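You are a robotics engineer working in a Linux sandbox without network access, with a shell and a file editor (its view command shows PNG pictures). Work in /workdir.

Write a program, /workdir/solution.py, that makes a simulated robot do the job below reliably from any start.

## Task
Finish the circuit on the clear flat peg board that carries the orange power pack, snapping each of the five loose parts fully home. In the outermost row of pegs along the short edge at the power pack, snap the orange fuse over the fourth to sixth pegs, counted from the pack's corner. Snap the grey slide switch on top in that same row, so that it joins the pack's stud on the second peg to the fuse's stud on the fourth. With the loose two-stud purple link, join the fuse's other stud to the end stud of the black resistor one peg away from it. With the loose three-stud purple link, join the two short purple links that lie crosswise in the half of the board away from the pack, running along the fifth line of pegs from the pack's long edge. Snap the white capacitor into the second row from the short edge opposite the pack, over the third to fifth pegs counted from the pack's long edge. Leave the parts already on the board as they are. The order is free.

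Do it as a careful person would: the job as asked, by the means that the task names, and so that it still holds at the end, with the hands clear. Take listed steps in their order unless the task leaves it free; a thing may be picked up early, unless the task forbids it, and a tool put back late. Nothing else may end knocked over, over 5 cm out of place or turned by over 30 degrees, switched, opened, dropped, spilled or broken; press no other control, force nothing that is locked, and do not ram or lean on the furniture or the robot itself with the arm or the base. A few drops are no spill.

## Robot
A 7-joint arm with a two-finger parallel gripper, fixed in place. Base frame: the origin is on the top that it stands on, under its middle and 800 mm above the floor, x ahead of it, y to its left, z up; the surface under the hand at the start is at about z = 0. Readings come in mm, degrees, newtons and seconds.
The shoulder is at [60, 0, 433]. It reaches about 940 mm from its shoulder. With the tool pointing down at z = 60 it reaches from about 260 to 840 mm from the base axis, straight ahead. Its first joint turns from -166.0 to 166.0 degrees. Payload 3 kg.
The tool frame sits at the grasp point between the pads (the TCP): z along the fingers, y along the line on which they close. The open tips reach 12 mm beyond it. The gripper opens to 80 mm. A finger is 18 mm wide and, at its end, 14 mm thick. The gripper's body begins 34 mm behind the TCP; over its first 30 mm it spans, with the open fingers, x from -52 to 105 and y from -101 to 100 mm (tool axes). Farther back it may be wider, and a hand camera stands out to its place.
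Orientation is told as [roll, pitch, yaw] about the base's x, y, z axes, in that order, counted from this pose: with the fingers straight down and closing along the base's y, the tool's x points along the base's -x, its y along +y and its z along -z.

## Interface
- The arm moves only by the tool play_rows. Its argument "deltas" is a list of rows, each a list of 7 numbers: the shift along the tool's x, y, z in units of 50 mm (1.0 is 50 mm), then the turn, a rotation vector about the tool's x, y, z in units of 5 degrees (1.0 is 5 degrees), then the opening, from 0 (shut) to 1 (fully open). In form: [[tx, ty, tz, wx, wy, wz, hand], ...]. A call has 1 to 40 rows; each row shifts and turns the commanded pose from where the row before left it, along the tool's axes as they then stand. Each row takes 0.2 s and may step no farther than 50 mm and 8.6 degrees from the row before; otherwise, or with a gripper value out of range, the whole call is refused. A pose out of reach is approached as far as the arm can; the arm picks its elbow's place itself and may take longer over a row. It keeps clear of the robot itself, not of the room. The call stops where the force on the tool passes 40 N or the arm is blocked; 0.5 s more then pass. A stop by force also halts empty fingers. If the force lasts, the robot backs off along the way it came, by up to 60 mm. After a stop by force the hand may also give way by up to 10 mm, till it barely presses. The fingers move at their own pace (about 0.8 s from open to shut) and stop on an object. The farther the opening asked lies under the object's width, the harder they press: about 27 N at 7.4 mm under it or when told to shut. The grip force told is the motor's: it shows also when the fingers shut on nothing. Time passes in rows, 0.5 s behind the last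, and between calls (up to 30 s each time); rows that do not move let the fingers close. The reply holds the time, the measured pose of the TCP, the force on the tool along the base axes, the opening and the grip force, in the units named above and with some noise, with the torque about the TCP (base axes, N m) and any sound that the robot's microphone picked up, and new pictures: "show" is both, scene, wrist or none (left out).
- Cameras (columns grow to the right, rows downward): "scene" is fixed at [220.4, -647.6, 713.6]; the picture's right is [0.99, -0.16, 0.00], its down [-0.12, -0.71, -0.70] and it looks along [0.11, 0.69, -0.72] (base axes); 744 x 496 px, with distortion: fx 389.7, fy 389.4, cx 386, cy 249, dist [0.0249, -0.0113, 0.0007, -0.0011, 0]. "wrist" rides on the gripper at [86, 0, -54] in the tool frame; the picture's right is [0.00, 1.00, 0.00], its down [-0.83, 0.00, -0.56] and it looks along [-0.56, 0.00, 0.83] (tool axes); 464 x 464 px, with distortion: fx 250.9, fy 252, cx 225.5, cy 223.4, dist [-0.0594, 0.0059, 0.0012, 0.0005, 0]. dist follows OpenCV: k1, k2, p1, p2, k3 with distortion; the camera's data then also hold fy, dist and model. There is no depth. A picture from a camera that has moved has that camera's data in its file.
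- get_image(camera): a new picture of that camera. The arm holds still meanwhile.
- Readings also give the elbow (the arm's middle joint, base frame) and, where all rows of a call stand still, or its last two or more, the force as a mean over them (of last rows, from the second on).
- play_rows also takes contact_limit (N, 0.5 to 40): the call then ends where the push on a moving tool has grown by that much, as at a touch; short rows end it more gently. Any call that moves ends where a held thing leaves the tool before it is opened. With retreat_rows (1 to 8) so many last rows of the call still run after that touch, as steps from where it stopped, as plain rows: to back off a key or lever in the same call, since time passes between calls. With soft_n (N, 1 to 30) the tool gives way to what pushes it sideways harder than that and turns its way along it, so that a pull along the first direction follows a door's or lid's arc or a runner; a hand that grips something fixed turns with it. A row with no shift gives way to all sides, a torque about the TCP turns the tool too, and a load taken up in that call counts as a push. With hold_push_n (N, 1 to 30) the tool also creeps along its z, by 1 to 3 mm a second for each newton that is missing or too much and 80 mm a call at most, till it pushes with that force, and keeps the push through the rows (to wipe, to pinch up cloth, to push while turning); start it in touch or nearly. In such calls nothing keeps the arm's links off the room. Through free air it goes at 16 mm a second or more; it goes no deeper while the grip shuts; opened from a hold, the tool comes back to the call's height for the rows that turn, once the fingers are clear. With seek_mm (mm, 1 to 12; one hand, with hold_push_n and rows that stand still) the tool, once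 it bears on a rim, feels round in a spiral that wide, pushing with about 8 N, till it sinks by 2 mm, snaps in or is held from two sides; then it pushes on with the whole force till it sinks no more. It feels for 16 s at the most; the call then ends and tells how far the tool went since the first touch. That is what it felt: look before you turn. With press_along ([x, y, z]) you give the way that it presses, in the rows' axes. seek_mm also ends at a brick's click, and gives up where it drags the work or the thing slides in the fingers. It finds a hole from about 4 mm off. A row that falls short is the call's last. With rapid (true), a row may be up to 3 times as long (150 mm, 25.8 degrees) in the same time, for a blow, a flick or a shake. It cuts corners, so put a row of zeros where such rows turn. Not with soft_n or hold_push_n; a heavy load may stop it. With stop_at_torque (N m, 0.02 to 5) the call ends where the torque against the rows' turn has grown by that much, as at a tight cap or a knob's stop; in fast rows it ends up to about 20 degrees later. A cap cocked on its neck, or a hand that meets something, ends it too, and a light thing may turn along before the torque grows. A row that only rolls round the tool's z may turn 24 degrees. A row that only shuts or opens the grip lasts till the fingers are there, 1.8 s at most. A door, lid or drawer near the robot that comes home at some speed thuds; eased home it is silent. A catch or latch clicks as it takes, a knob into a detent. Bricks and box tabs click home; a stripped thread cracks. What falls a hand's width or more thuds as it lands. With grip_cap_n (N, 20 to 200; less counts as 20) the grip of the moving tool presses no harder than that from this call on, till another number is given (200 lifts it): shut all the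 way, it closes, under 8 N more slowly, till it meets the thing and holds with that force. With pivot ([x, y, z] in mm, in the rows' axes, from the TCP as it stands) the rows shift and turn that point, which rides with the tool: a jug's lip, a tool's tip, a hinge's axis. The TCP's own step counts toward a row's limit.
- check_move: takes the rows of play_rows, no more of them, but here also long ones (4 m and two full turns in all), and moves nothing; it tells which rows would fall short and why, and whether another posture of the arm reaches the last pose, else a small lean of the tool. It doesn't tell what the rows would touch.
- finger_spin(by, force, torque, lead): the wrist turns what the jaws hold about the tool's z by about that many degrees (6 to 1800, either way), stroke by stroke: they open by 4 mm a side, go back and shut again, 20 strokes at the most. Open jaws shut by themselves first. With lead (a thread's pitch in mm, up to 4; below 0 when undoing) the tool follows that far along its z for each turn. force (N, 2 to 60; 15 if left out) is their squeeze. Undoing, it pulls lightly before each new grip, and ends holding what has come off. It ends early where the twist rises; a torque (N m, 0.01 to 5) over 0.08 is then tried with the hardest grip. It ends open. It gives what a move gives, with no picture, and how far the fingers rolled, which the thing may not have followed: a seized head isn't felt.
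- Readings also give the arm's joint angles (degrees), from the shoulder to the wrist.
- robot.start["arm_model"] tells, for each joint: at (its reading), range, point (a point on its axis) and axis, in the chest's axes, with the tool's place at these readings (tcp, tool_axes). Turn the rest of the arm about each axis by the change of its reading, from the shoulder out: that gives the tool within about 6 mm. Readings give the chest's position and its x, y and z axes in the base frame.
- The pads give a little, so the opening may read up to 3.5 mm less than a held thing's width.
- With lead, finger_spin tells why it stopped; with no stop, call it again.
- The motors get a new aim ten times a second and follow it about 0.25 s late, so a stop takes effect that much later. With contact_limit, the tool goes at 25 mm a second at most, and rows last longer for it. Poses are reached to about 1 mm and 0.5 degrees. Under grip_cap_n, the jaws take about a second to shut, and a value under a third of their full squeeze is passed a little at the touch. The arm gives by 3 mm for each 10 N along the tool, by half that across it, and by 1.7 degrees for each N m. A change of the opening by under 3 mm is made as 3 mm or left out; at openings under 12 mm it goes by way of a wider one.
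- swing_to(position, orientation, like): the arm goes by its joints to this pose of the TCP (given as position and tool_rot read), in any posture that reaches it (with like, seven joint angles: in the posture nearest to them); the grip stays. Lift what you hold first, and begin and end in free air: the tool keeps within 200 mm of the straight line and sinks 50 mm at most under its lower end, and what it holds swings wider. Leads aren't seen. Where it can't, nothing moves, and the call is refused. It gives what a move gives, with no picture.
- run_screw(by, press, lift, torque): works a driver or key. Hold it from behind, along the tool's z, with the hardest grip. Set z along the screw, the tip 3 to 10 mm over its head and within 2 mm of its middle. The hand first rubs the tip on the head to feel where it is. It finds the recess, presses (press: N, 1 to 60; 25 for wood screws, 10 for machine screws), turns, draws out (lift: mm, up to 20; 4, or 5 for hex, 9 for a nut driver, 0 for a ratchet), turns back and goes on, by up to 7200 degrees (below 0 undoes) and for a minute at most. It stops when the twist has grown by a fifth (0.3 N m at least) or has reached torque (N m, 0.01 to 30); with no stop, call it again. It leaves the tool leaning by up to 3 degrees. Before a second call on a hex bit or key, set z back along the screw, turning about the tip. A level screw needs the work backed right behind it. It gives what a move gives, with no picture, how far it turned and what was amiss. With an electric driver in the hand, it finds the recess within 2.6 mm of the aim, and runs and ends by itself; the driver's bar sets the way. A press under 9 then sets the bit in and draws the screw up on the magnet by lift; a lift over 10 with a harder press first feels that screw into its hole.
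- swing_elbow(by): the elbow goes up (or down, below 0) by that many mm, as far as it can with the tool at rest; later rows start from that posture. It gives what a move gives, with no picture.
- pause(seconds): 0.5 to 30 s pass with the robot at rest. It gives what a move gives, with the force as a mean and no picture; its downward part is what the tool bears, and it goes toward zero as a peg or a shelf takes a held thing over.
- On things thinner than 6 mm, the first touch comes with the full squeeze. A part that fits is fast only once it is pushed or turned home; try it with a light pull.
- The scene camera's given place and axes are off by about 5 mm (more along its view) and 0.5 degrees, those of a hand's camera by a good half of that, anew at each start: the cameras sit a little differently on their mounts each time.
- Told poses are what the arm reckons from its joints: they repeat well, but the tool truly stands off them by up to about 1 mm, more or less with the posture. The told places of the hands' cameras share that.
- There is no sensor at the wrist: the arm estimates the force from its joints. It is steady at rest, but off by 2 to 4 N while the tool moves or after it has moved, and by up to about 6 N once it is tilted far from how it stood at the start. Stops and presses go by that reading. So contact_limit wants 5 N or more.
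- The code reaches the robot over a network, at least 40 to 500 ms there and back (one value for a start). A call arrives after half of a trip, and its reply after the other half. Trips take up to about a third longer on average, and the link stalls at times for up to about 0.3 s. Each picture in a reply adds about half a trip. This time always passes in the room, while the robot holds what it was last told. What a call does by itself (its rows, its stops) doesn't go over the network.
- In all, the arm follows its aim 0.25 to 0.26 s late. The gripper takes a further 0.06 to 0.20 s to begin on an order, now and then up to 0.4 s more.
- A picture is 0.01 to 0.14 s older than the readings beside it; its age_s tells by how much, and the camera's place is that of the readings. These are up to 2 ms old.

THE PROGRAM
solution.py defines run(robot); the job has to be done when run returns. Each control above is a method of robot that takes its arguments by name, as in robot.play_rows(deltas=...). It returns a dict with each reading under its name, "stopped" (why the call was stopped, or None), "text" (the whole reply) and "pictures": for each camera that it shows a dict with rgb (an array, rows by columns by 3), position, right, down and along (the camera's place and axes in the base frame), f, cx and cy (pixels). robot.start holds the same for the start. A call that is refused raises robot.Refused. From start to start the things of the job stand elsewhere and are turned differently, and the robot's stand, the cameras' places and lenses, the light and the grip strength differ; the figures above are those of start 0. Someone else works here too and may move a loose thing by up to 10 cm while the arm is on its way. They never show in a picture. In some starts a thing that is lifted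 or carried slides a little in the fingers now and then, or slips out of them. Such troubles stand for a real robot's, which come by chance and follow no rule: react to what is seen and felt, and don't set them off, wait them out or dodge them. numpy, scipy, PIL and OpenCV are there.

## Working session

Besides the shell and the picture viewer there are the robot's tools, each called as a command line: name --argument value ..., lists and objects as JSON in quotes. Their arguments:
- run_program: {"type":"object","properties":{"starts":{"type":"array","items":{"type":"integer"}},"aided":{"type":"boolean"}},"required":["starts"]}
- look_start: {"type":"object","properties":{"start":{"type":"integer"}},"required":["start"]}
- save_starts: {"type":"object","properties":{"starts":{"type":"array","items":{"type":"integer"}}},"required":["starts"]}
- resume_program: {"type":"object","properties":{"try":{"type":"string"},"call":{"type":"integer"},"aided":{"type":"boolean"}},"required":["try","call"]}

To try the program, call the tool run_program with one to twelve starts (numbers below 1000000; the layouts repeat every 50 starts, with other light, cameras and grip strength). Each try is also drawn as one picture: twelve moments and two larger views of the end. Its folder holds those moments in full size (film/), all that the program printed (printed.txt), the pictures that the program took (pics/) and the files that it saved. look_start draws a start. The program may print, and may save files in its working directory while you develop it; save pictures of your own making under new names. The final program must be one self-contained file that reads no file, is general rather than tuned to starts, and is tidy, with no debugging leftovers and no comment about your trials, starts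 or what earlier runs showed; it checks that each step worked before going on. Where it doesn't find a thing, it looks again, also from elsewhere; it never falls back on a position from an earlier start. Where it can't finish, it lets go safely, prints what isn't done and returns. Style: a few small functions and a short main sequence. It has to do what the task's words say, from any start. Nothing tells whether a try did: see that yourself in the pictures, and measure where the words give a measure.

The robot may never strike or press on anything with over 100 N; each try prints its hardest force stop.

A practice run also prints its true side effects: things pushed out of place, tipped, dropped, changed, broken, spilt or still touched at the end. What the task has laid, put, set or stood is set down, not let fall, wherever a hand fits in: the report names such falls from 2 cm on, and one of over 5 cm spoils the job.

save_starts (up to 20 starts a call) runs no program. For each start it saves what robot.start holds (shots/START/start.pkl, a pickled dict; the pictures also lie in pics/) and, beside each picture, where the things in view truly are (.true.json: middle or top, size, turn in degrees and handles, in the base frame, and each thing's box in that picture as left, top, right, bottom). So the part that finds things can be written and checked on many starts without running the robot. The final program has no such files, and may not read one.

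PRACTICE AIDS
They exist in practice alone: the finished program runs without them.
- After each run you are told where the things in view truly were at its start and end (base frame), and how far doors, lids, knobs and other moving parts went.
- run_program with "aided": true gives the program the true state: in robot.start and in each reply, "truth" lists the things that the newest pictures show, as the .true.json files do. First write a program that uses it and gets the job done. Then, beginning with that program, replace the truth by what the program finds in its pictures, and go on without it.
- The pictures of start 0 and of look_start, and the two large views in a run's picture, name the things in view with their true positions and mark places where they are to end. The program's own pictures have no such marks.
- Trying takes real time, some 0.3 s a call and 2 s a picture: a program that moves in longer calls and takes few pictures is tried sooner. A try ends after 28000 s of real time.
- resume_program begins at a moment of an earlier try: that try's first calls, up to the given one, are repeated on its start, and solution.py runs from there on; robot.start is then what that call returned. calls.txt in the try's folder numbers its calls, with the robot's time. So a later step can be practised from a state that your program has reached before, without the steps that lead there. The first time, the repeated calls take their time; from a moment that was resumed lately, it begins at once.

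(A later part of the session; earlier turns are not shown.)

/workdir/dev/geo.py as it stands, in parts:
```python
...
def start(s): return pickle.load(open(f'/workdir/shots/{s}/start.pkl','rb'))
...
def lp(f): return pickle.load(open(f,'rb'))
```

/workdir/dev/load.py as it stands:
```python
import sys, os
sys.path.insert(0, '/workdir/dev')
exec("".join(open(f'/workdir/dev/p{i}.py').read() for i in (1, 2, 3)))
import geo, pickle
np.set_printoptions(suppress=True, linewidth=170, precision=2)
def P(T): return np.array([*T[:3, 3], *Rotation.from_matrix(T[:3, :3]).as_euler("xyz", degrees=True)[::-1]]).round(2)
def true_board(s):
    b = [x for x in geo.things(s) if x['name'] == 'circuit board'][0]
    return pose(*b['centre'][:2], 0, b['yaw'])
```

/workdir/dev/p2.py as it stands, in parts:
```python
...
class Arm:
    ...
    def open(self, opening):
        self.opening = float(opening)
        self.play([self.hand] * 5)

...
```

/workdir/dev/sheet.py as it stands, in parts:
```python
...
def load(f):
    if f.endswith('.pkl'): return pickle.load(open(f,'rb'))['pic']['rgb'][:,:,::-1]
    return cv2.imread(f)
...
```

run_program --starts '[16,63,59]' --aided true

```text
start 16: the program ran to its end; ended at 534 s after 267 calls; force stops 1, the hardest at 42 N; side effects: none; picture: runs/040_start16/film.png
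truly, at the start (base frame, mm): circuit board middle [619.0, 203.0, 4.0], turned -164.0 degrees; tapped resistor middle [569.0, 174.0, 10.0], turned -164.0 degrees; short link middle [598.0, 124.0, 10.0], turned -164.0 degrees; short link middle [558.0, 214.0, 17.0], turned -164.0 degrees; short link middle [609.0, 186.0, 10.0], turned -164.0 degrees; resistor module middle [546.0, 255.0, 10.0], turned -164.0 degrees; tapped resistor middle [650.0, 197.0, 10.0], turned -164.0 degrees; tapped resistor middle [573.0, 263.0, 10.0], turned -164.0 degrees; short link middle [569.0, 276.0, 17.0], turned -164.0 degrees; short link middle [638.0, 237.0, 17.0], turned -164.0 degrees; lower medium link middle [634.0, 251.0, 10.0], turned -164.0 degrees; short link middle [640.0, 282.0, 10.0], turned -164.0 degrees; red led module middle [815.0, 182.0, 150.0], turned -90.0 degrees; jack plug middle [675.0, 299.0, 35.0], turned -164.0 degrees; short link middle [803.0, 210.0, 110.0], turned -90.0 degrees; power pack middle [659.0, 317.0, 16.0], turned -164.0 degrees
truly, at the end (base frame, mm): circuit board middle [619.0, 203.0, 4.0], turned -164.0 degrees; upper medium link middle [117.0, 392.0, 5.0], turned 80.0 degrees; short link middle [263.0, 500.0, 5.0], turned 63.0 degrees; battery middle [-167.0, 368.0, 19.0], turned -90.0 degrees; main switch middle [400.0, 423.0, 12.0], slid to 0.0 (shut 0.0, open 6.0); slide switch module middle [400.0, 420.0, 5.0], turned -90.0 degrees; battery middle [-186.0, 368.0, 19.0], turned 90.0 degrees; battery holder middle [-186.0, 368.0, 15.0], turned -90.0 degrees; six-stud link middle [-207.0, 242.0, 10.0], turned -90.0 degrees; lamp module middle [-235.0, 284.0, 29.0], turned -90.0 degrees; fuse module middle [480.0, 420.0, 5.0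], turned -90.0 degrees; practice board middle [-235.0, 270.0, 4.0], turned -90.0 degrees; five-stud link middle [-263.0, 396.0, 17.0], turned -90.0 degrees; green led module middle [-235.0, 228.0, 18.0], turned -90.0 degrees; fan motor middle [-235.0, 172.0, 29.0], turned -90.0 degrees
truly, parts that move: main switch slides from 0 (shut) to 6 (open) mm: 0 at the start, 0 to 0 on the way, 0 at the end; fan turns from 0 (shut) to 360 (open) degrees: -0 at the start, -0 to -0 on the way, -0 at the end
149 righted two-stud link
# 173 Setback: a pose is out of reach
# 190 Setback: a pose is out of reach
# 237 Setback: stopped in row 2: the force on the tool passed its limit at 42 N (the readings are from after the stop); the commanded pose is now the measured one
258 righted three-stud link
Snapped home: the fuse.
Snapped home: the switch.
Snapped home: the capacitor.
Not done: the two-stud link isn't snapped home.
Not done: the three-stud link isn't snapped home.

start 63: the program ran to its end; ended at 1023 s after 465 calls; force stops 3, the hardest at 47 N; side effects: none; picture: runs/040_start63/film.png
truly, at the start (base frame, mm): circuit board middle [479.0, 560.0, 4.0], turned 33.0 degrees; main switch middle [127.0, 450.0, 12.0], slid to 0.0 (shut 0.0, open 6.0); slide switch module middle [130.0, 450.0, 5.0], turned 0.0 degrees; fuse module middle [130.0, 530.0, 5.0], turned 0.0 degrees; capacitor module middle [130.0, 610.0, 6.0], turned 0.0 degrees; short link middle [230.0, 320.0, 5.0], turned 0.0 degrees
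truly, at the end (base frame, mm): circuit board middle [479.0, 560.0, 4.0], turned 33.0 degrees; upper medium link middle [394.0, 254.0, 5.0], turned 38.0 degrees; lead middle [457.0, 417.0, 43.0]; short link middle [556.0, 278.0, 5.0], turned 30.0 degrees; jack plug middle [453.0, 452.0, 35.0], turned 33.0 degrees; power pack middle [474.0, 440.0, 16.0], turned 33.0 degrees; short link middle [481.0, 478.0, 10.0], turned 33.0 degrees; lower medium link middle [478.0, 510.0, 10.0], turned 33.0 degrees; short link middle [470.0, 521.0, 17.0], turned 33.0 degrees; short link middle [548.0, 504.0, 17.0], turned 33.0 degrees; tapped resistor middle [540.0, 516.0, 10.0], turned 33.0 degrees; tapped resistor middle [448.0, 557.0, 10.0], turned 33.0 degrees; resistor module middle [564.0, 531.0, 10.0], turned 33.0 degrees; main switch middle [127.0, 450.0, 12.0], slid to 0.0 (shut 0.0, open 6.0); slide switch module middle [130.0, 450.0, 5.0], turned 0.0 degrees; short link middle [483.0, 579.0, 10.0], turned 33.0 degrees
truly, parts that move: main switch slides from 0 (shut) to 6 (open) mm: 0 at the start, 0 to 0 on the way, 0 at the end
# 263 Setback: stopped in row 2: the force on the tool passed its limit at 47 N (the readings are from after the stop); the commanded pose is now the measured one
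390 righted two-stud link
456 righted three-stud link
Snapped home: the fuse.
Snapped home: the switch.
Snapped home: the capacitor.
Not done: the two-stud link isn't snapped home.
Not done: the three-stud link isn't snapped home.

start 59: the program ran to its end; ended at 530 s after 290 calls; force stops 12, the hardest at 62 N; side effects: none; picture: runs/040_start59/film.png
truly, at the start (base frame, mm): circuit board middle [474.0, -287.0, 4.0], turned -51.0 degrees; main switch middle [400.0, 173.0, 12.0], slid to 0.0 (shut 0.0, open 6.0); fuse module middle [480.0, 170.0, 5.0], turned -90.0 degrees; slide switch module middle [400.0, 170.0, 5.0], turned -90.0 degrees; capacitor module middle [560.0, 170.0, 6.0], turned -90.0 degrees; short link middle [270.0, 70.0, 5.0], turned -90.0 degrees; upper medium link middle [270.0, -50.0, 5.0], turned -90.0 degrees; medium link middle [781.0, 72.0, 43.0], turned -90.0 degrees; short link middle [803.0, -12.0, 110.0], turned -90.0 degrees; short link middle [803.0, -40.0, 110.0], turned -90.0 degrees; red led module middle [815.0, -68.0, 150.0], turned -90.0 degrees
truly, at the end (base frame, mm): circuit board middle [474.0, -287.0, 4.0], turned -51.0 degrees; upper medium link middle [183.0, -383.0, 5.0], turned -73.0 degrees; lead middle [329.0, -281.0, 43.0]; jack plug middle [363.0, -273.0, 35.0], turned -51.0 degrees; power pack middle [354.0, -295.0, 16.0], turned -51.0 degrees; short link middle [393.0, -298.0, 10.0], turned -51.0 degrees; short link middle [426.0, -362.0, 17.0], turned -51.0 degrees; tapped resistor middle [437.0, -353.0, 10.0], turned -51.0 degrees; lower medium link middle [424.0, -292.0, 10.0], turned -51.0 degrees; resistor module middle [454.0, -375.0, 10.0], turned -51.0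 degrees; short link middle [435.0, -283.0, 17.0], turned -51.0 degrees; short link middle [487.0, -348.0, 17.0], turned -51.0 degrees; tapped resistor middle [467.0, -257.0, 10.0], turned -51.0 degrees; short link middle [494.0, -289.0, 10.0], turned -51.0 degrees; tapped resistor middle [520.0, -322.0, 10.0], turned -51.0 degrees; short link middle [555.0, -276.0, 10.0], turned -51.0 degrees
truly, parts that move: main switch slides from 0 (shut) to 6 (open) mm: 0 at the start, 0 to 0 on the way, 0 at the end
# 51 Setback: stopped in row 6: the force on the tool passed its limit at 40 N (the readings are from after the stop); the commanded pose is now the measured one
# 82 Setback: stopped in row 4: the force on the tool passed its limit at 53 N (the readings are from after the stop); the commanded pose is now the measured one
# 120 Setback: stopped in row 6: the force on the tool passed its limit at 40 N (the readings are from after the stop); the commanded pose is now the measured one
# 151 Setback: stopped in row 4: the force on the tool passed its limit at 48 N (the readings are from after the stop); the commanded pose is now the measured one
# 189 Setback: stopped in row 6: the force on the tool passed its limit at 40 N (the readings are from after the stop); the commanded pose is now the measured one
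# 220 Setback: stopped in row 4: the force on the tool passed its limit at 62 N (the readings are from after the stop); the commanded pose is now the measured one
# 258 Setback: stopped in row 6: the force on the tool passed its limit at 40 N (the readings are from after the stop); the commanded pose is now the measured one
# 289 Setback: stopped in row 4: the force on the tool passed its limit at 47 N (the readings are from after the stop); the commanded pose is now the measured one
Not done: the fuse isn't snapped home.
Not done: the switch isn't snapped home.
Not done: the capacitor isn't snapped home.
Not done: the two-stud link isn't snapped home.
Not done: the three-stud link isn't snapped home.
```

```bash
cd /workdir; for s in 16 63 59; do echo == $s; python3 dev/L.py 040_start$s | grep -v "ON BOARD" | cut -c1-110; done
```

```text
== 16
 DROP-TRUTH upper [118.0 393.0 5.0] t155
 DROP-TRUTH short [257.0 485.0 5.0] t155 upper [118.0 393.0 5.0] t155
 ROLL two-stud link [256.6 486.4 0. 62.7]
 DROP-TRUTH short [261.0 495.0 7.0] t90 upper [118.0 393.0 5.0] t155
 ROLL two-stud link [261. 494.5 0. 63.7]
 DROP-TRUTH upper [118.0 393.0 5.0] t155
 ROLL three-stud link [117.9 393.3 0. 80.1]
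#170 roll_over/approach/travel/move t360.7 [117.6 392.8 87.1] [0.0 -20.1 80.0] F [0.1 -1.4 1.1] w 80.1 0.1 out
#171 roll_over/approach/travel/move t361.6 [117.8 392.8 83.1] [0.1 -19.4 79.9] F [0.4 -0.7 0.9] w 80.1 0.1 out
#172 roll_over/approach/travel/move t362.6 [117.8 393.0 80.4] [0.1 -19.4 79.9] F [0.3 -0.9 1.4] w 80.1 0.0 out
#173 roll_over/approach/travel/move t363.5 [117.8 393.3 77.1] [0.1 -19.4 79.9] F [0.0 -1.0 1.2] w 80.1 0.0 out
!! SETBACK a pose is out of reach
 ROLL three-stud link [118.2 393.1 0. 80.7]
#187 roll_over/approach/travel/move t391.6 [118.0 392.3 87.3] [-0.1 -19.8 80.8] F [0.4 -0.8 0.4] w 80.1 0.0 ou
#188 roll_over/approach/travel/move t392.5 [118.3 392.2 82.9] [-0.1 -19.8 80.8] F [0.0 -0.2 0.0] w 80.1 0.1 ou
#189 roll_over/approach/travel/move t393.4 [117.6 393.5 80.2] [0.0 -19.4 80.8] F [0.0 -0.4 0.1] w 80.1 0.1 out
#190 roll_over/approach/travel/move t394.3 [118.0 393.3 76.4] [0.0 -19.3 80.8] F [0.9 0.0 0.9] w 80.1 0.1 out 
!! SETBACK a pose is out of reach
 ROLL three-stud link [118. 393. 0. 80.1]
 DROP-TRUTH upper [119.0 401.0 7.0] t90
 ROLL three-stud link [135.1 397.8 0. 80.9]
#237 roll_over/roll_over/travel/move t485.4 [134.7 393.4 26.2] [-0.1 -19.9 80.9] F [0.5 -0.1 4.8] w 0.0 0.0 st
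!! SETBACK stopped in row 2: the force on the tool passed its limit at 42 N (the readings are from after the s
== 63
 DROP-TRUTH upper [386.0 247.0 5.0] t155
 DROP-TRUTH short [536.0 270.0 5.0] t155 upper [386.0 247.0 5.0] t155
 ROLL two-stud link [535.1 269.7 0. 31.8]
 DROP-TRUTH short [547.0 277.0 5.0] t155 upper [386.0 247.0 5.0] t155
 ROLL two-stud link [546.1 276.2 0. 28.2]
 DROP-TRUTH short [561.0 285.0 5.0] t155 upper [386.0 247.0 5.0] t155
 ROLL two-stud link [559.4 284.1 0. 32.9]
 DROP-TRUTH short [545.0 274.0 5.0] t155 upper [386.0 247.0 5.0] t155
 ROLL two-stud link [545.6 274.4 0. 33.7]
 DROP-TRUTH short [537.0 270.0 5.0] t155 upper [386.0 247.0 5.0] t155
 ROLL two-stud link [536.4 269.8 0. 35.3]
 DROP-TRUTH short [548.0 280.0 5.0] t155 upper [386.0 247.0 5.0] t155
 ROLL two-stud link [547.1 279. 0. 40.5]
 DROP-TRUTH short [561.0 291.0 5.0] t155 upper [386.0 247.0 5.0] t155
 ROLL two-stud link [560.1 291. 0. 41.2]
 DROP-TRUTH short [557.0 288.0 7.0] t90 upper [386.0 247.0 5.0] t155
 ROLL two-stud link [556.7 288. 0. 41.3]
#257 fetch/roll_over/roll_over/open t587.9 [554.0 286.8 14.7] [-0.1 -19.7 41.6] F [-0.9 -0.7 2.0] w 69.8 0.0 s
#263 roll_over/roll_over/travel/move t597.5 [558.6 290.6 27.5] [0.1 50.2 41.5] F [-2.8 0.1 3.7] w 0.0 0.0 stop
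!! SETBACK stopped in row 2: the force on the tool passed its limit at 47 N (the readings are from after the s
 DROP-TRUTH short [556.0 289.0 7.0] t90 upper [386.0 247.0 5.0] t155
 ROLL two-stud link [555.6 289.3 0. 40.8]
 DROP-TRUTH short [563.0 295.0 5.0] t155 upper [386.0 247.0 5.0] t155
 DROP-TRUTH short [552.0 275.0 5.0] t155 upper [386.0 247.0 5.0] t155
 ROLL two-stud link [551.1 274.7 0. 31.9]
#327 roll_over/roll_over/release/open t740.7 [550.3 274.4 14.6] [0.2 -19.8 31.5] F [0.2 -0.7 2.1] w 46.4 0.2 s
 DROP-TRUTH short [562.0 282.0 5.0] t155 upper [386.0 247.0 5.0] t155
 ROLL two-stud link [561.1 281.9 0. 29. ]
 DROP-TRUTH short [557.0 279.0 7.0] t90 upper [386.0 247.0 5.0] t155
 ROLL two-stud link [556.4 278.9 0. 26.3]
 DROP-TRUTH upper [386.0 247.0 5.0] t155
 ROLL three-stud link [385.8 247.6 0. 36.7]
 DROP-TRUTH upper [392.0 252.0 7.0] t90
 ROLL three-stud link [391.9 251.3 0. 37.7]
== 59
#51 tip/approach/travel/move t117.5 [180.5 -380.1 119.6] [-0.8 27.8 -72.8] F [-0.1 -2.0 -0.7] w 80.2 0.1 stopp
!! SETBACK stopped in row 6: the force on the tool passed its limit at 40 N (the readings are from after the s
#82 pick/approach/soar/move t171.3 [198.9 -399.4 205.5] [6.8 6.2 68.2] F [0.1 -1.1 -0.2] w 80.2 0.0 stopped in
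!! SETBACK stopped in row 4: the force on the tool passed its limit at 53 N (the readings are from after the s
#120 tip/approach/travel/move t236.7 [181.4 -381.1 120.2] [-0.3 26.9 -72.7] F [0.4 -0.1 -0.3] w 80.2 0.1 stopp
!! SETBACK stopped in row 6: the force on the tool passed its limit at 40 N (the readings are from after the s
#151 pick/approach/soar/move t290.9 [199.7 -398.8 204.9] [6.9 6.3 67.2] F [0.2 -1.1 -0.6] w 80.2 0.0 stopped i
!! SETBACK stopped in row 4: the force on the tool passed its limit at 48 N (the readings are from after the s
#189 tip/approach/travel/move t355.9 [180.6 -382.5 120.8] [-0.5 26.6 -73.1] F [0.5 0.0 -1.1] w 80.2 0.1 stoppe
!! SETBACK stopped in row 6: the force on the tool passed its limit at 40 N (the readings are from after the s
#220 pick/approach/soar/move t409.8 [198.5 -399.4 205.1] [7.6 6.6 68.5] F [0.0 -1.1 -0.2] w 80.2 0.0 stopped i
!! SETBACK stopped in row 4: the force on the tool passed its limit at 62 N (the readings are from after the s
#258 tip/approach/travel/move t474.5 [181.8 -380.7 120.3] [-0.4 27.4 -72.9] F [1.8 0.3 -1.8] w 80.2 0.0 stoppe
!! SETBACK stopped in row 6: the force on the tool passed its limit at 40 N (the readings are from after the s
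#289 pick/approach/soar/move t528.7 [198.8 -399.2 204.0] [7.5 6.3 67.6] F [1.0 -1.1 -1.6] w 80.2 0.0 stopped i
!! SETBACK stopped in row 4: the force on the tool passed its limit at 47 N (the readings are from after the s
```

View /workdir/runs/040_start59/film.png

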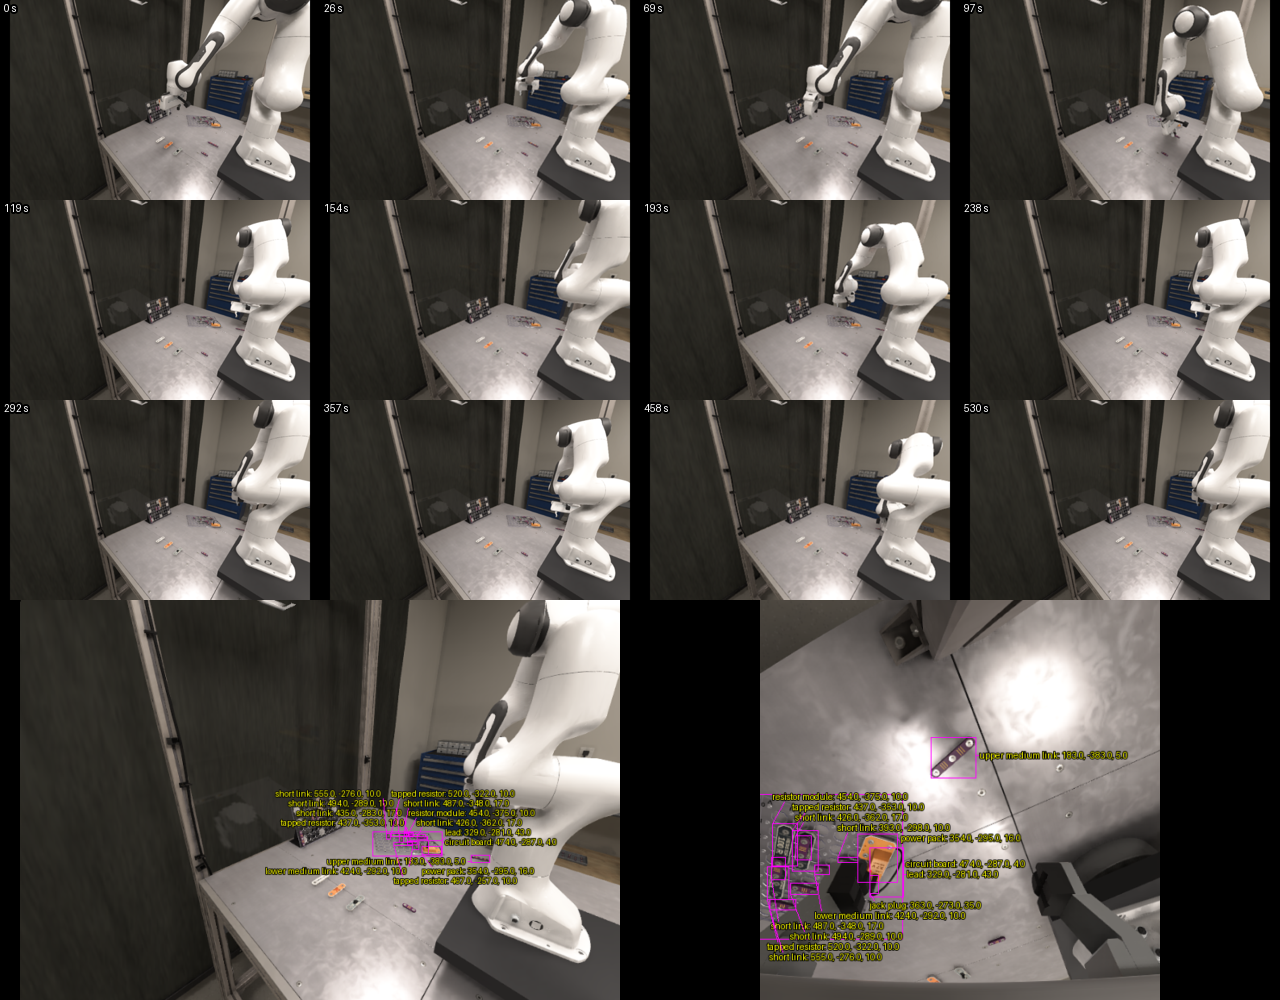

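```bash
cd /workdir; python3 - <<'E'
exec(open('/workdir/dev/load.py').read())
st=geo.lp('shots/0/start.pkl'); m=st['arm_model']
print(m.keys() if hasattr(m,'keys') else type(m))
for j in m['joints']: print(j)
print({k:v for k,v in m.items() if k!='joints'})
E
cat dev/geo.py | head -40
```

```text
dict_keys(['at', 'range', 'point', 'axis', 'slides', 'tcp', 'tool_axes'])
import numpy as np,cv2,pickle,json
def project(pic,P):
    P=np.asarray(P,float); d=P-pic['position']
    z=d@pic['along']; zz=np.where(z>1,z,np.nan)
    x=d@pic['right']/zz; y=d@pic['down']/zz
    k1,k2,p1,p2,k3=pic['dist']; r2=x*x+y*y
    g=1+k1*r2+k2*r2**2+k3*r2**3
    u=x*g+2*p1*x*y+p2*(r2+2*x*x); v=y*g+p1*(r2+2*y*y)+2*p2*x*y
    out=np.stack([u*pic['f']+pic['cx'],v*pic['fy']+pic['cy']],-1)
    out[~(r2<3)]=-1e4
    return out
def ray(pic,uv):
    K=np.array([[pic['f'],0,pic['cx']],[0,pic['fy'],pic['cy']],[0,0,1]])
    n=cv2.undistortPoints(np.array(uv,float).reshape(-1,1,2),K,np.array(pic['dist'])).reshape(-1,2)
    return n[:,:1]*pic['right']+n[:,1:]*pic['down']+pic['along']
def hit(pic,uv,z):
    r=ray(pic,uv); return pic['position']+r*((z-pic['position'][2])/r[:,2:])
def things(s):
    seen={}
    for c in ['scene','wrist']:
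        for x in json.load(open(f'/workdir/shots/{s}/pics/000_{c}.true.json'))['things']:
            if 'centre' in x: seen[(x['name'],tuple(x['centre']))]=x
    return list(seen.values())
def start(s): return pickle.load(open(f'/workdir/shots/{s}/start.pkl','rb'))
def tframe(s):
    ref={'slide switch module':(400,170),'fuse module':(480,170),'upper medium link':(270,-50),'capacitor module':(560,170),'red led module':(815,-68)}
    for x in things(s):
        if x['name'] in ref and (x['name']!='red led module' or x['centre'][2]==150):
            a=np.radians(x['yaw']+90); R=np.array([[np.cos(a),-np.sin(a)],[np.sin(a),np.cos(a)]])
            return R,np.array(x['centre'][:2])-R@np.array(ref[x['name']])
def rect(pic,c,yaw,z,w,h,ppm,interp=cv2.INTER_CUBIC):
    xs,ys=np.meshgrid((np.arange(int(w*ppm))+.5)/ppm-w/2,h/2-(np.arange(int(h*ppm))+.5)/ppm)
    a=np.radians(yaw); W=np.dstack([c[0]+xs*np.cos(a)-ys*np.sin(a),c[1]+xs*np.sin(a)+ys*np.cos(a),0*xs+z])
    uv=project(pic,W).astype(np.float32)
    return cv2.remap(pic['rgb'][:,:,::-1],uv[...,0],uv[...,1],interp)
def lp(f): return pickle.load(open(f,'rb'))Traceback (most recent call last):
  File "<stdin>", line 4, in <module>
KeyError: 'joints'
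```

```bash
cd /workdir; cat dev/build.sh; wc -l dev/*.py; cat dev/p1.py
```

```text
#!/bin/bash
cd /workdir; cat dev/p1.py dev/p2.py dev/p3.py "$@" > solution.py; python3 -c "import ast;ast.parse(open('solution.py').read())"; wc -l solution.py
   21 dev/L.py
   72 dev/base.py
   72 dev/dbg.py
   36 dev/geo.py
    9 dev/load.py
  461 dev/p1.py
  165 dev/p2.py
  479 dev/p3.py
   10 dev/sheet.py
  252 dev/vis.py
   26 dev/x1.py
   20 dev/x2.py
   38 dev/x3.py
   11 dev/x4.py
   19 dev/x5.py
 1691 total
"""Snaps five loose parts into the clear peg board that carries the power pack.

Lengths are in mm, angles in degrees, and a pose is a 4 x 4 matrix. The board's frame lies on the
table under its middle, with y along the long edge and the pack in the corner of negative x and y.
A part's frame lies under its middle, with x along it. The hand's frame lies at the grasp point,
with z up the fingers and the camera on the side of negative x.
"""
import re
from collections import namedtuple
from functools import lru_cache
from itertools import islice

import cv2
import numpy as np
from numpy.linalg import inv, norm
from scipy import ndimage
from scipy.optimize import least_squares
from scipy.spatial import cKDTree
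from scipy.spatial.transform import Rotation

Kind = namedtuple("Kind", "length width studs colour ink least", defaults=[None])
Seat = namedtuple("Seat", "name x y turn layer grip after", defaults=[0, None])
Grip = namedtuple("Grip", "at side skew lean", defaults=[0, 0])

PURPLE, ORANGE, BLACK, GREY = (105, 40, 100), (235, 120, 50), (45, 50, 50), (115, 128, 125)
WHITE, SILVER, YELLOW = (215, 215, 210), (170, 170, 170), (225, 170, 90)
KINDS = {
    "two-stud link": Kind(42, 13, (-14, 14), PURPLE, None, (0.58, 0.54)),
    "three-stud link": Kind(70, 13, (-28, 0, 28), PURPLE, None, (0.58, 0.54)),
    "fuse": Kind(78, 22, (-28, 28), ORANGE, BLACK, (0.6, 0.45)),
    "switch": Kind(78, 22, (-28, 28), GREY, WHITE, (0.6, 0.33)),
    "capacitor": Kind(78, 22, (-28, 28), WHITE, BLACK, (0.6, 0.58)),
    "resistor": Kind(78, 22, (-28, 28), BLACK, WHITE),
    "tapped resistor": Kind(78, 22, (-28, 0, 28), BLACK, WHITE),
}
FITTED = [
    Seat("resistor", 56, -70, 90, 1), Seat("tapped resistor", 28, -70, 90, 1),
    Seat("tapped resistor", 56, 14, 90, 1), Seat("tapped resistor", -28, 14, 90, 1),
    Seat("three-stud link", -28, -42, 0, 1), Seat("two-stud link", -42, -70, 0, 1),
    Seat("two-stud link", 14, 14, 0, 1), Seat("two-stud link", 42, 70, 0, 1),
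    Seat("two-stud link", -28, -28, 90, 2), Seat("two-stud link", 28, -84, 90, 2),
    Seat("two-stud link", 56, -28, 90, 2),
]
WANTED = [
    Seat("fuse", 28, -126, 0, 1, grip=-24),
    Seat("switch", -28, -126, 0, 2, after="fuse"),
    Seat("capacitor", 0, 98, 0, 1),
    Seat("two-stud link", 56, -112, 90, 2, grip=-4, after="fuse"),
    Seat("three-stud link", 28, 42, 90, 2),
]
BOARD = np.array([97.5, 139.5])  # half its size
PLATE, BODY, STUD = 4.5, 7.5, 2.5  # heights of a part's foot on the board, of the part and of a stud or peg
BLOCKS = [(0, 0, 100, 142, 2.5), (-70, -112, 26, 27, 32), (-88, -98, 32, 45, 72)]  # board, pack, lead: middle, half size, height
FINE = 4  # samples per mm in close matching
BLUR = 0.7  # the camera's blur in pixels

SHOULDER = np.array([60.0, 0.0])
WRIST = (0, 0, 207)
REACH = (305, 748)  # distances of the wrist from the shoulder at which the hand works well
TWIST = (-108, 200)  # the wrist's range about the line from the shoulder
TIP = 11.8  # from the grasp point to the fingertips
GAP = 2.8  # the fingertips stay this far above a held part's foot, clear of the pegs
SAFE = 95  # height at which the empty hand clears all on the board
CARRY = 30  # height of a carried part's foot, clear of the parts on the board
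PALM = ([(x, y, 34) for x in (-35, 0, 35) for y in range(-105, 106, 15)]
        + [(x, y, 34) for x in (-110, -70, 52) for y in (-25, 0, 25)] + [(52, 0, 207)])
HANDLES = np.array(sorted(([x, y, PLATE] for x in range(-91, 92, 7) for y in range(-112, 113, 28)), key=norm))
ROLL = (50, -20)  # how far the hand can lean either way at the table
TRIES = 8
SHIFTS = sorted(np.mgrid[-350:351:10, -350:351:10].reshape(2, -1).T, key=norm)


class Setback(Exception):
    """A step didn't work out."""


# Geometry

def pose(x=0.0, y=0.0, z=0.0, yaw=0.0, pitch=0.0, roll=0.0):
    T = np.eye(4)
    T[:3, :3] = Rotation.from_euler("xyz", [roll, pitch, yaw], degrees=True).as_matrix()
    T[:3, 3] = x, y, z
    return T


def apply(T, points):
    return np.asarray(points, float) @ T[:3, :3].T + T[:3, 3]


def heading(T):
    return np.degrees(np.arctan2(T[1, 0], T[0, 0]))


def wrap(angle, middle=0.0):
    return (angle - middle + 180) % 360 - 180 + middle


def seated(seat):
    """The pose in the board's frame of a part that is home."""
    return pose(seat.x, seat.y, PLATE + (seat.layer - 1) * BODY, seat.turn)


def grid(half_x, half_y, scale):
    nx, ny = round(half_x * scale), round(half_y * scale)
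    y, x = np.mgrid[-ny:ny + 1, -nx:nx + 1] / scale
    return np.dstack([x, y, 0 * x])


def outline(name, T, points):
    """Signed distance of points from the eight-sided outline of a part that lies at T."""
    kind = KINDS[name]
    x, y, _ = np.moveaxis(abs(apply(inv(T), points)), -1, 0)
    dx, dy = x - kind.length / 2, y - kind.width / 2
    return np.maximum(np.maximum(dx, dy), (dx + dy + 0.275 * kind.width) / np.sqrt(2))


def spine(name, T):
    """Points along the middle line of a part that lies at T."""
    return apply(T, [[x, 0, 0] for x in np.linspace(-0.5, 0.5, 5) * KINDS[name].length])


def apart(name, T, other):
    """How far a part that lies at T is beside another pose at the most, whichever way round it lies."""
    line = spine(name, other)
    return min(norm((spine(name, T) - way)[:, :2], axis=1).max() for way in (line, line[::-1]))


def relief(name, T, points):
    """How high a part that lies at T stands at points or close beside them."""
    x, y, _ = apply(inv(T), points).T
    on_stud = np.any([np.hypot(x - at, y) < 5 for at in KINDS[name].studs], 0)
    return (outline(name, T, points) < 2.5) * (T[2, 3] + BODY + STUD * on_stud)


def fingers(hand, opening):
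    """Points all over the fingers' ends."""
    across = opening / 2 + np.linspace(0, 14, 4)
    return apply(hand, [[x, y, z] for x in np.linspace(-9, 9, 5) for y in (*across, *-across) for z in (-TIP, -2, 8)])


def gripping(grip):
    """The hand's pose in the frame of a part that it grips; a leaning hand has its lowest corner at the place."""
    tips = pose(grip.at, yaw=grip.side + grip.skew) @ pose(-grip.lean / 5.5, 0, GAP + grip.lean / 10, pitch=grip.lean)
    return tips @ pose(z=TIP)


def pinching(lean):
    """The pose of a leaning hand whose fingertips just clear the table, over a link that lies across at the origin."""
    return pose(-lean / 8, 0, 0.3 + 9 * abs(np.sin(np.radians(lean))), pitch=lean) @ pose(z=TIP)


def grips(name):
    """Ways to grip a part. One that is gripped askew turns square as the fingers shut."""
    steps = int(KINDS[name].length / 6) - 2
    places = [(3 * step, 0) for step in range(-steps, steps + 1)] + [(0, skew) for skew in (-40, -20, 20, 40)]
    return [Grip(at, side, skew, lean) for at, skew in places for side in (0, 180) for lean in (0, 12, 24, 32, 40)]


def opening_for(name, grip):
    return KINDS[name].width + 8 + 0.8 * abs(grip.skew)


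def is_bare(points, margin):
    """Which points of the board stay clear of all parts, also when the circuit is finished."""
    return np.all([outline(seat.name, seated(seat), points) > margin for seat in FITTED + WANTED], 0)


def off_board(board, points):
    """Signed distance of points from the board's outline."""
    return (abs(apply(inv(board), points)[..., :2]) - BOARD).max(-1)


# Seeing

class View:
    """A picture with its camera; mount is the correction to the camera's told pose."""

    def __init__(self, picture, mount=np.eye(4), on_hand=True):
        self.rgb = np.asarray(picture["rgb"], np.float32)
        self.told = np.eye(4)
        self.told[:3] = np.column_stack([picture[k] for k in ("right", "down", "along", "position")])
        self.camera = self.told @ mount
        self.focal = np.array([picture["f"], picture.get("fy", picture["f"])])
        self.centre = np.array([picture["cx"], picture["cy"]])
        self.dist = picture.get("dist", np.zeros(5))
        self.clear = np.zeros(self.rgb.shape[:2], np.uint8)
        self.clear[3:-3, 3:-3] = 1
        if on_hand:
            self.clear[round(self.centre[1] + 0.24 * self.focal[1]):] = 0

    def project(self, points):
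        local = apply(inv(self.camera), points)
        x, y = np.moveaxis(np.clip(local[..., :2] / np.maximum(local[..., 2:], 1e-3), -3, 3), -1, 0)
        r2 = np.minimum(x * x + y * y, 4.0)
        k1, k2, p1, p2, k3 = self.dist
        gain = 1 + r2 * (k1 + r2 * (k2 + r2 * k3))
        u = x * gain + 2 * p1 * x * y + p2 * (r2 + 2 * x * x)
        v = y * gain + 2 * p2 * x * y + p1 * (r2 + 2 * y * y)
        return np.stack([u, v], -1) * self.focal + self.centre

    def pixels(self, points):
        """The rows and the columns of points."""
        u, v = np.moveaxis(self.project(points).round().clip(0, np.array(self.clear.shape[::-1]) - 1).astype(int), -1, 0)
        return v, u

    def shows(self, points):
        return self.clear[self.pixels(points)] > 0

    def mask(self, name, T, clear):
        """Marks the pixels of a part as fit or unfit for use."""
        x, y = KINDS[name].length / 2 + 4, KINDS[name].width / 2 + 6
        corners = self.project(apply(T, [[x, y, BODY], [x, -y, BODY], [-x, -y, BODY], [-x, y, BODY]]))
        cv2.fillConvexPoly(self.clear, corners.astype(np.int32), int(clear))

    def sample(self, points):
        pixels = self.project(points).astype(np.float32)
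        return cv2.remap(self.rgb, pixels, None, cv2.INTER_CUBIC, borderMode=cv2.BORDER_REPLICATE)

    def purple(self, points):
        """For each point: 1 if it looks purple, -1 if it doesn't, 0 if the view doesn't show it."""
        r, g, b = np.moveaxis(np.log(cv2.GaussianBlur(self.rgb, (0, 0), 0.8) + 20), -1, 0)
        hue = np.minimum(r - g - np.median(r - g), 1.5 * (b - g - np.median(b - g)))
        return np.where(hue[self.pixels(points)] > 0.14, 1, -1) * self.shows(points)


def paint(image, points, name, T, scale):
    """Draws the top face of a part that lies at T into an image whose pixels lie at points."""
    kind = KINDS[name]
    x, y, _ = np.moveaxis(apply(inv(T), points), -1, 0)

    def fill(distance, colour):
        cover = np.clip(0.5 - distance * scale, 0, 1)[..., None]
        image[:] = image * (1 - cover) + cover * colour

    def bar(at, half_x, half_y):
        return np.maximum(abs(x - at) - half_x, abs(y) - half_y)

    edge = outline(name, T, points)
    if kind.ink:
        fill(edge, WHITE)
        fill(edge + 1.0, kind.colour)
        for at in (-21.25, 21.25):
            fill(bar(at, 0.4, 7.7), kind.ink)
    else:
        fill(edge, kind.colour)
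        for at in np.add.outer(kind.studs[1:], (-17, -14, -11)).ravel():
            fill(bar(at, 0.7, 4.6), YELLOW)
    if name == "switch":
        fill(bar(0, 9, 4.5), BLACK)
    for at in kind.studs:
        fill(np.hypot(x - at, y) - 4.5, SILVER)


def tones(image, wide):
    """Local contrast in brightness and in two hues, free of exposure, shadow and colour cast."""
    r, g, b = np.moveaxis(np.log(np.maximum(image, 0) + 20), -1, 0)
    tone = np.dstack([(r + g + b) / 3, 3 * ((r + b) / 2 - g), 1.5 * (r - b)]).astype(np.float32)
    return cv2.GaussianBlur(tone, (0, 0), 0.6) - cv2.GaussianBlur(tone, (0, 0), wide)


@lru_cache(None)
def pattern(name, yaw, ground):
    """The tones of the board or of a part as seen from afar, and where they count."""
    step, half = (4, 152) if name == "board" else (2, 60)
    points = apply(pose(yaw=-yaw), grid(half, half, 1))
    x, y, _ = np.moveaxis(points, -1, 0)
    image = np.full(points.shape, ground, np.float32)
    if name == "board":
        image[(abs(x + 70) < 23) & (abs(y + 112) < 24) | (abs(x + 81) < 12) & (abs(y + 86) < 26)] = ORANGE
        for seat in FITTED:
            paint(image, points, seat.name, seated(seat), 1)
        inside = (abs(x) < 100) & (abs(y + 20) < 125)
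    else:
        paint(image, points, name, pose(), 1)
        if name == "capacitor":
            image[(abs(x) < 20) & (abs(y) < 2)] = 150
        inside = outline(name, pose(), points) < 10
    mask = inside[::step, ::step].astype(np.float32)
    image = tones(cv2.GaussianBlur(image, (0, 0), 1.3)[::step, ::step], 4.5) * mask[..., None]
    return image / norm(image), mask


def spot(view, name, height):
    """Rough poses at which the board or a part may lie in a view, best first, each with its score."""
    step, yaws = (4, range(0, 360, 5)) if name == "board" else (2, range(0, 180, 10))
    middle = SHOULDER if name == "board" else view.camera[:2, 3]
    points = apply(pose(*middle, height), grid(250 * step, 250 * step, 1 / step))
    detail = np.sqrt(abs(np.linalg.det(np.stack(np.gradient(view.project(points), axis=(0, 1)), -1))))
    valid = view.shows(points) & (detail > 0.4) & (detail < 20)
    if not valid.any():
        return []
    left, top, w, h = cv2.boundingRect(valid.astype(np.uint8))
    valid, points = valid[top:top + h, left:left + w], points[top:top + h, left:left + w]
    image = tones(view.sample(points), 4.5) * valid[..., None]
    energy = (image ** 2).sum(-1) + 0.04 ** 2
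    best, turn = np.zeros(valid.shape), np.zeros(valid.shape)
    for yaw in yaws:
        for ground in (135, 330) if name == "capacitor" else (150,):
            model, mask = pattern(name, yaw, ground)
            score = sum(cv2.filter2D(image[..., c], -1, model[..., c], borderType=0) for c in range(3))
            score /= np.sqrt(cv2.filter2D(energy, -1, mask))
            turn[score > best] = yaw
            best = np.maximum(best, score)
    tops = (best == cv2.dilate(best, np.ones((21, 21)))) & (best > 0.25) & valid
    hits = [(score, pose(x, y, 0, yaw)) for score, (x, y, _), yaw in zip(best[tops], points[tops], turn[tops])]
    return sorted(hits, key=lambda hit: -hit[0])


def edges(image):
    """Edge strength and direction, the same whichever side is the brighter."""
    gy, gx = np.gradient(cv2.GaussianBlur(np.sqrt(np.maximum(image, 0)), (0, 0), 1.0), axis=(0, 1))
    field = np.dstack([(gx * gx - gy * gy).sum(-1), (2 * gx * gy).sum(-1)])
    return (field / (norm(field, axis=-1, keepdims=True) + 1e-9) ** 0.65).astype(np.float32)


@lru_cache(None)
def face(name, margin, scale):
    points = grid(KINDS[name].length / 2 + margin, KINDS[name].width / 2 + margin, scale)
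    image = np.full(points.shape, 140 if scale == FINE else 100, np.float32)
    paint(image, points, name, pose(), scale)
    return image


def expected_edges(view, name, T, at, margin, scale):
    """The edges of a part's face, blurred as the view blurs them at a place along it."""
    pixels = view.project(apply(T, [[at, 0, BODY], [at + 1, 0, BODY], [at, 1, BODY]]))
    blur = np.minimum(BLUR * scale / (norm(pixels[1:] - pixels[0], axis=1) + 1e-6), 10)
    return edges(cv2.GaussianBlur(face(name, margin, scale), (0, 0), blur[0], sigmaY=blur[1]))


def seen_edges(view, name, T, margin, scale):
    points = grid(KINDS[name].length / 2 + margin, KINDS[name].width / 2 + margin, scale)
    return edges(view.sample(apply(T @ pose(z=BODY), points)))


def match(seen, model):
    """The best score of the model in what is seen, and its offset from the middle in samples."""
    scores = cv2.matchTemplate(seen, model, cv2.TM_CCORR_NORMED)
    j, i = np.unravel_index(scores.argmax(), scores.shape)
    if not (0 < i < scores.shape[1] - 1 and 0 < j < scores.shape[0] - 1):
        return 0.0, np.zeros(2)
    top = [(a - c) / (2 * (a - 2 * b + c) - 1e-9) for a, b, c in (scores[j, i - 1:i + 2], scores[j - 1:j + 2, i])]
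    return scores[j, i], np.array([i, j]) + top - (np.array(scores.shape[::-1]) - 1) / 2


def shape_fit(view, name, T):
    """Turns and shifts a rough pose till the part's edges match best; gives the score and the pose."""
    model = expected_edges(view, name, T, 0, 7, 2)
    fits = []
    for yaw in range(-45, 46, 3):
        score, shift = match(seen_edges(view, name, T @ pose(yaw=yaw), 17, 2), model)
        fits.append((score, T @ pose(yaw=yaw) @ pose(*shift / 2)))
    return max(fits, key=lambda fit: fit[0])


def is_underside(view, name, T):
    """Whether a link is plain purple where its face has stripes."""
    stripes = [[at - 14 + x, y, BODY] for at in KINDS[name].studs[1:] for x in (-2, 0, 2) for y in (-2, 0, 2)]
    return view.purple(apply(T, stripes)).sum() > 0


def likeness(views, name, T):
    """How well a part's edges match, on average, in the views that show its face."""
    shown = [view for view in views if view.shows(spine(name, T)).all() and not is_underside(view, name, T)]
    scores = [match(seen_edges(view, name, T, 6, 2), expected_edges(view, name, T, 0, 3, 2))[0] for view in shown]
    return sum(scores) / max(len(scores), 2)


def recognise(view, name, wanted):
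    """The whole parts of a kind in a view, at poses that are wanted, as (score, pose), best first."""
    kind, found = KINDS[name], []
    ends = [[side * (kind.length / 2 + 10), 0, BODY] for side in (-1, 1)]
    for tone, rough in [hit for hit in spot(view, name, 5) if hit[0] > kind.least[0] and wanted(hit[1])][:4]:
        shape, T = shape_fit(view, name, rough)
        if shape > kind.least[1] and view.shows(apply(T, ends)).all() and not is_underside(view, name, T):
            found.append((tone + shape, T))
    return sorted(found, key=lambda hit: -hit[0])


def stray_link(views, name, place, known, wanted):
    """The rough pose of a link at wanted points near a place, whichever face is up, that isn't known; or None."""
    for view in views:
        for other, T in known:
            if "link" in other:
                view.mask(other, T, False)
    points = apply(pose(*place[:2, 3]), [grid(120, 120, 0.6) + (0, 0, z) for z in range(2, 34, 2)])
    purple = (sum(view.purple(points) for view in views) >= 2) & wanted(points[0])
    lumps = ndimage.label(ndimage.binary_dilation(purple, iterations=4))[0] * purple
    sizes = np.bincount(lumps[purple], minlength=1)
    if sizes.max() < 20:
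        return None
    lump = points[lumps == sizes.argmax()]
    x, y, z = lump.mean(0)
    dx, dy = np.linalg.eigh(np.cov(lump[:, :2].T))[1][:, 1]
    turn = wrap(2 * np.degrees(np.arctan2(dy, dx)), 2 * heading(place)) / 2
    T = pose(x, y, max(z - 9, 0), turn)
    ends = np.percentile(apply(inv(T), lump)[:, 0], (2, 98))
    return T @ pose(ends.mean()) if np.ptp(ends) > 0.4 * KINDS[name].length else None


def marks(name):
    """The studs and printed lines of a part: place along it, half length and half width."""
    kind = KINDS[name]
    lines = [(at, 2, 12.5) for at in (-21.25, 21.25)] if kind.ink else [(at - 14, 5.5, 7.5) for at in kind.studs[1:]]
    return lines + [(at, 5.5, 5.5) for at in kind.studs]


def sight(view, parts, T, play):
    """Seeks each open mark of parts, given in the frame T, within play; gives rows of place, pixel and score."""
    found = []
    for name, place in parts:
        seen = seen_edges(view, name, T @ place, 3 + play, FINE)
        for at, half_x, half_y in marks(name):
            point = apply(place, [at, 0, BODY])
            covered = any(above[2, 3] > place[2, 3] and outline(other, above, point) < 5 for other, above in parts)
            if covered or not view.shows(apply(T @ place, [[at - half_x, 0, BODY], [at + half_x, 0, BODY]])).all():
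                continue
            model = expected_edges(view, name, T @ place, at, 3, FINE)
            left, right = (round(model.shape[1] // 2 + (at + side * half_x) * FINE) for side in (-1, 1))
            top, bottom = (round(model.shape[0] // 2 + side * half_y * FINE) for side in (-1, 1))
            more = 2 * play * FINE + 1
            score, shift = match(seen[top:bottom + more, left:right + more], model[top:bottom + 1, left:right + 1])
            found.append([*point, *view.project(apply(T @ place, [at, 0, BODY] + np.append(shift / FINE, 0))), score])
    return np.reshape(found, (-1, 6))


def refine(views, parts, T, freedom, plays, mount_freedom=np.zeros(6)):
    """Fits the frame T of some parts, and the camera's mount if it is free, to the parts' marks.

    The freedoms tell how far each pose may be off. Gives the frame and, for each view, which marks agree.
    """
    scale = np.concatenate([freedom, mount_freedom])
    cameras = [view.camera for view in views]

    def misses(change):
        for view, camera, found in zip(views, cameras, sightings):
            view.camera = camera @ pose(*(change * scale)[6:])
            yield view.project(apply(T @ pose(*(change * scale)[:6]), found[:, :3])) - found[:, 3:5]

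    def residuals(change, tolerance):
        weights = np.maximum(np.concatenate(sightings)[:, 5:] - 0.3, 0.01) / 0.2
        miss = np.concatenate(list(misses(change)))
        return np.append(weights * miss / (1 + (norm(miss, axis=1, keepdims=True) / tolerance) ** 2) ** 0.45, change)

    change = np.zeros(12)
    for play in plays:
        sightings = [sight(view, parts, T @ pose(*(change * scale)[:6]), play) for view in views]
        for tolerance in (10.0, 3.0, 1.0):
            change = least_squares(residuals, change, args=[tolerance]).x
        agree = [(norm(miss, axis=1) < 1.6) & (found[:, 5] > 0.4) for miss, found in zip(misses(change), sightings)]
    return T @ pose(*(change * scale)[:6]), agree


def dark_places(views, board):
    """Places round the board where the views show something dark in place of the bare table."""
    points = apply(pose(*board[:2, 3]), grid(600, 600, 0.1))
    shown = np.array([view.shows(points) for view in views])
    greys = np.array([cv2.medianBlur(view.sample(points).mean(-1).clip(0, 255).astype(np.uint8), 5) for view in views])
    votes = (np.where(greys > 0.55 * np.median(greys[shown]), 1, -1) * shown).sum(0)
    return points[(votes < 0) & (off_board(board, points) > 10)]
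```

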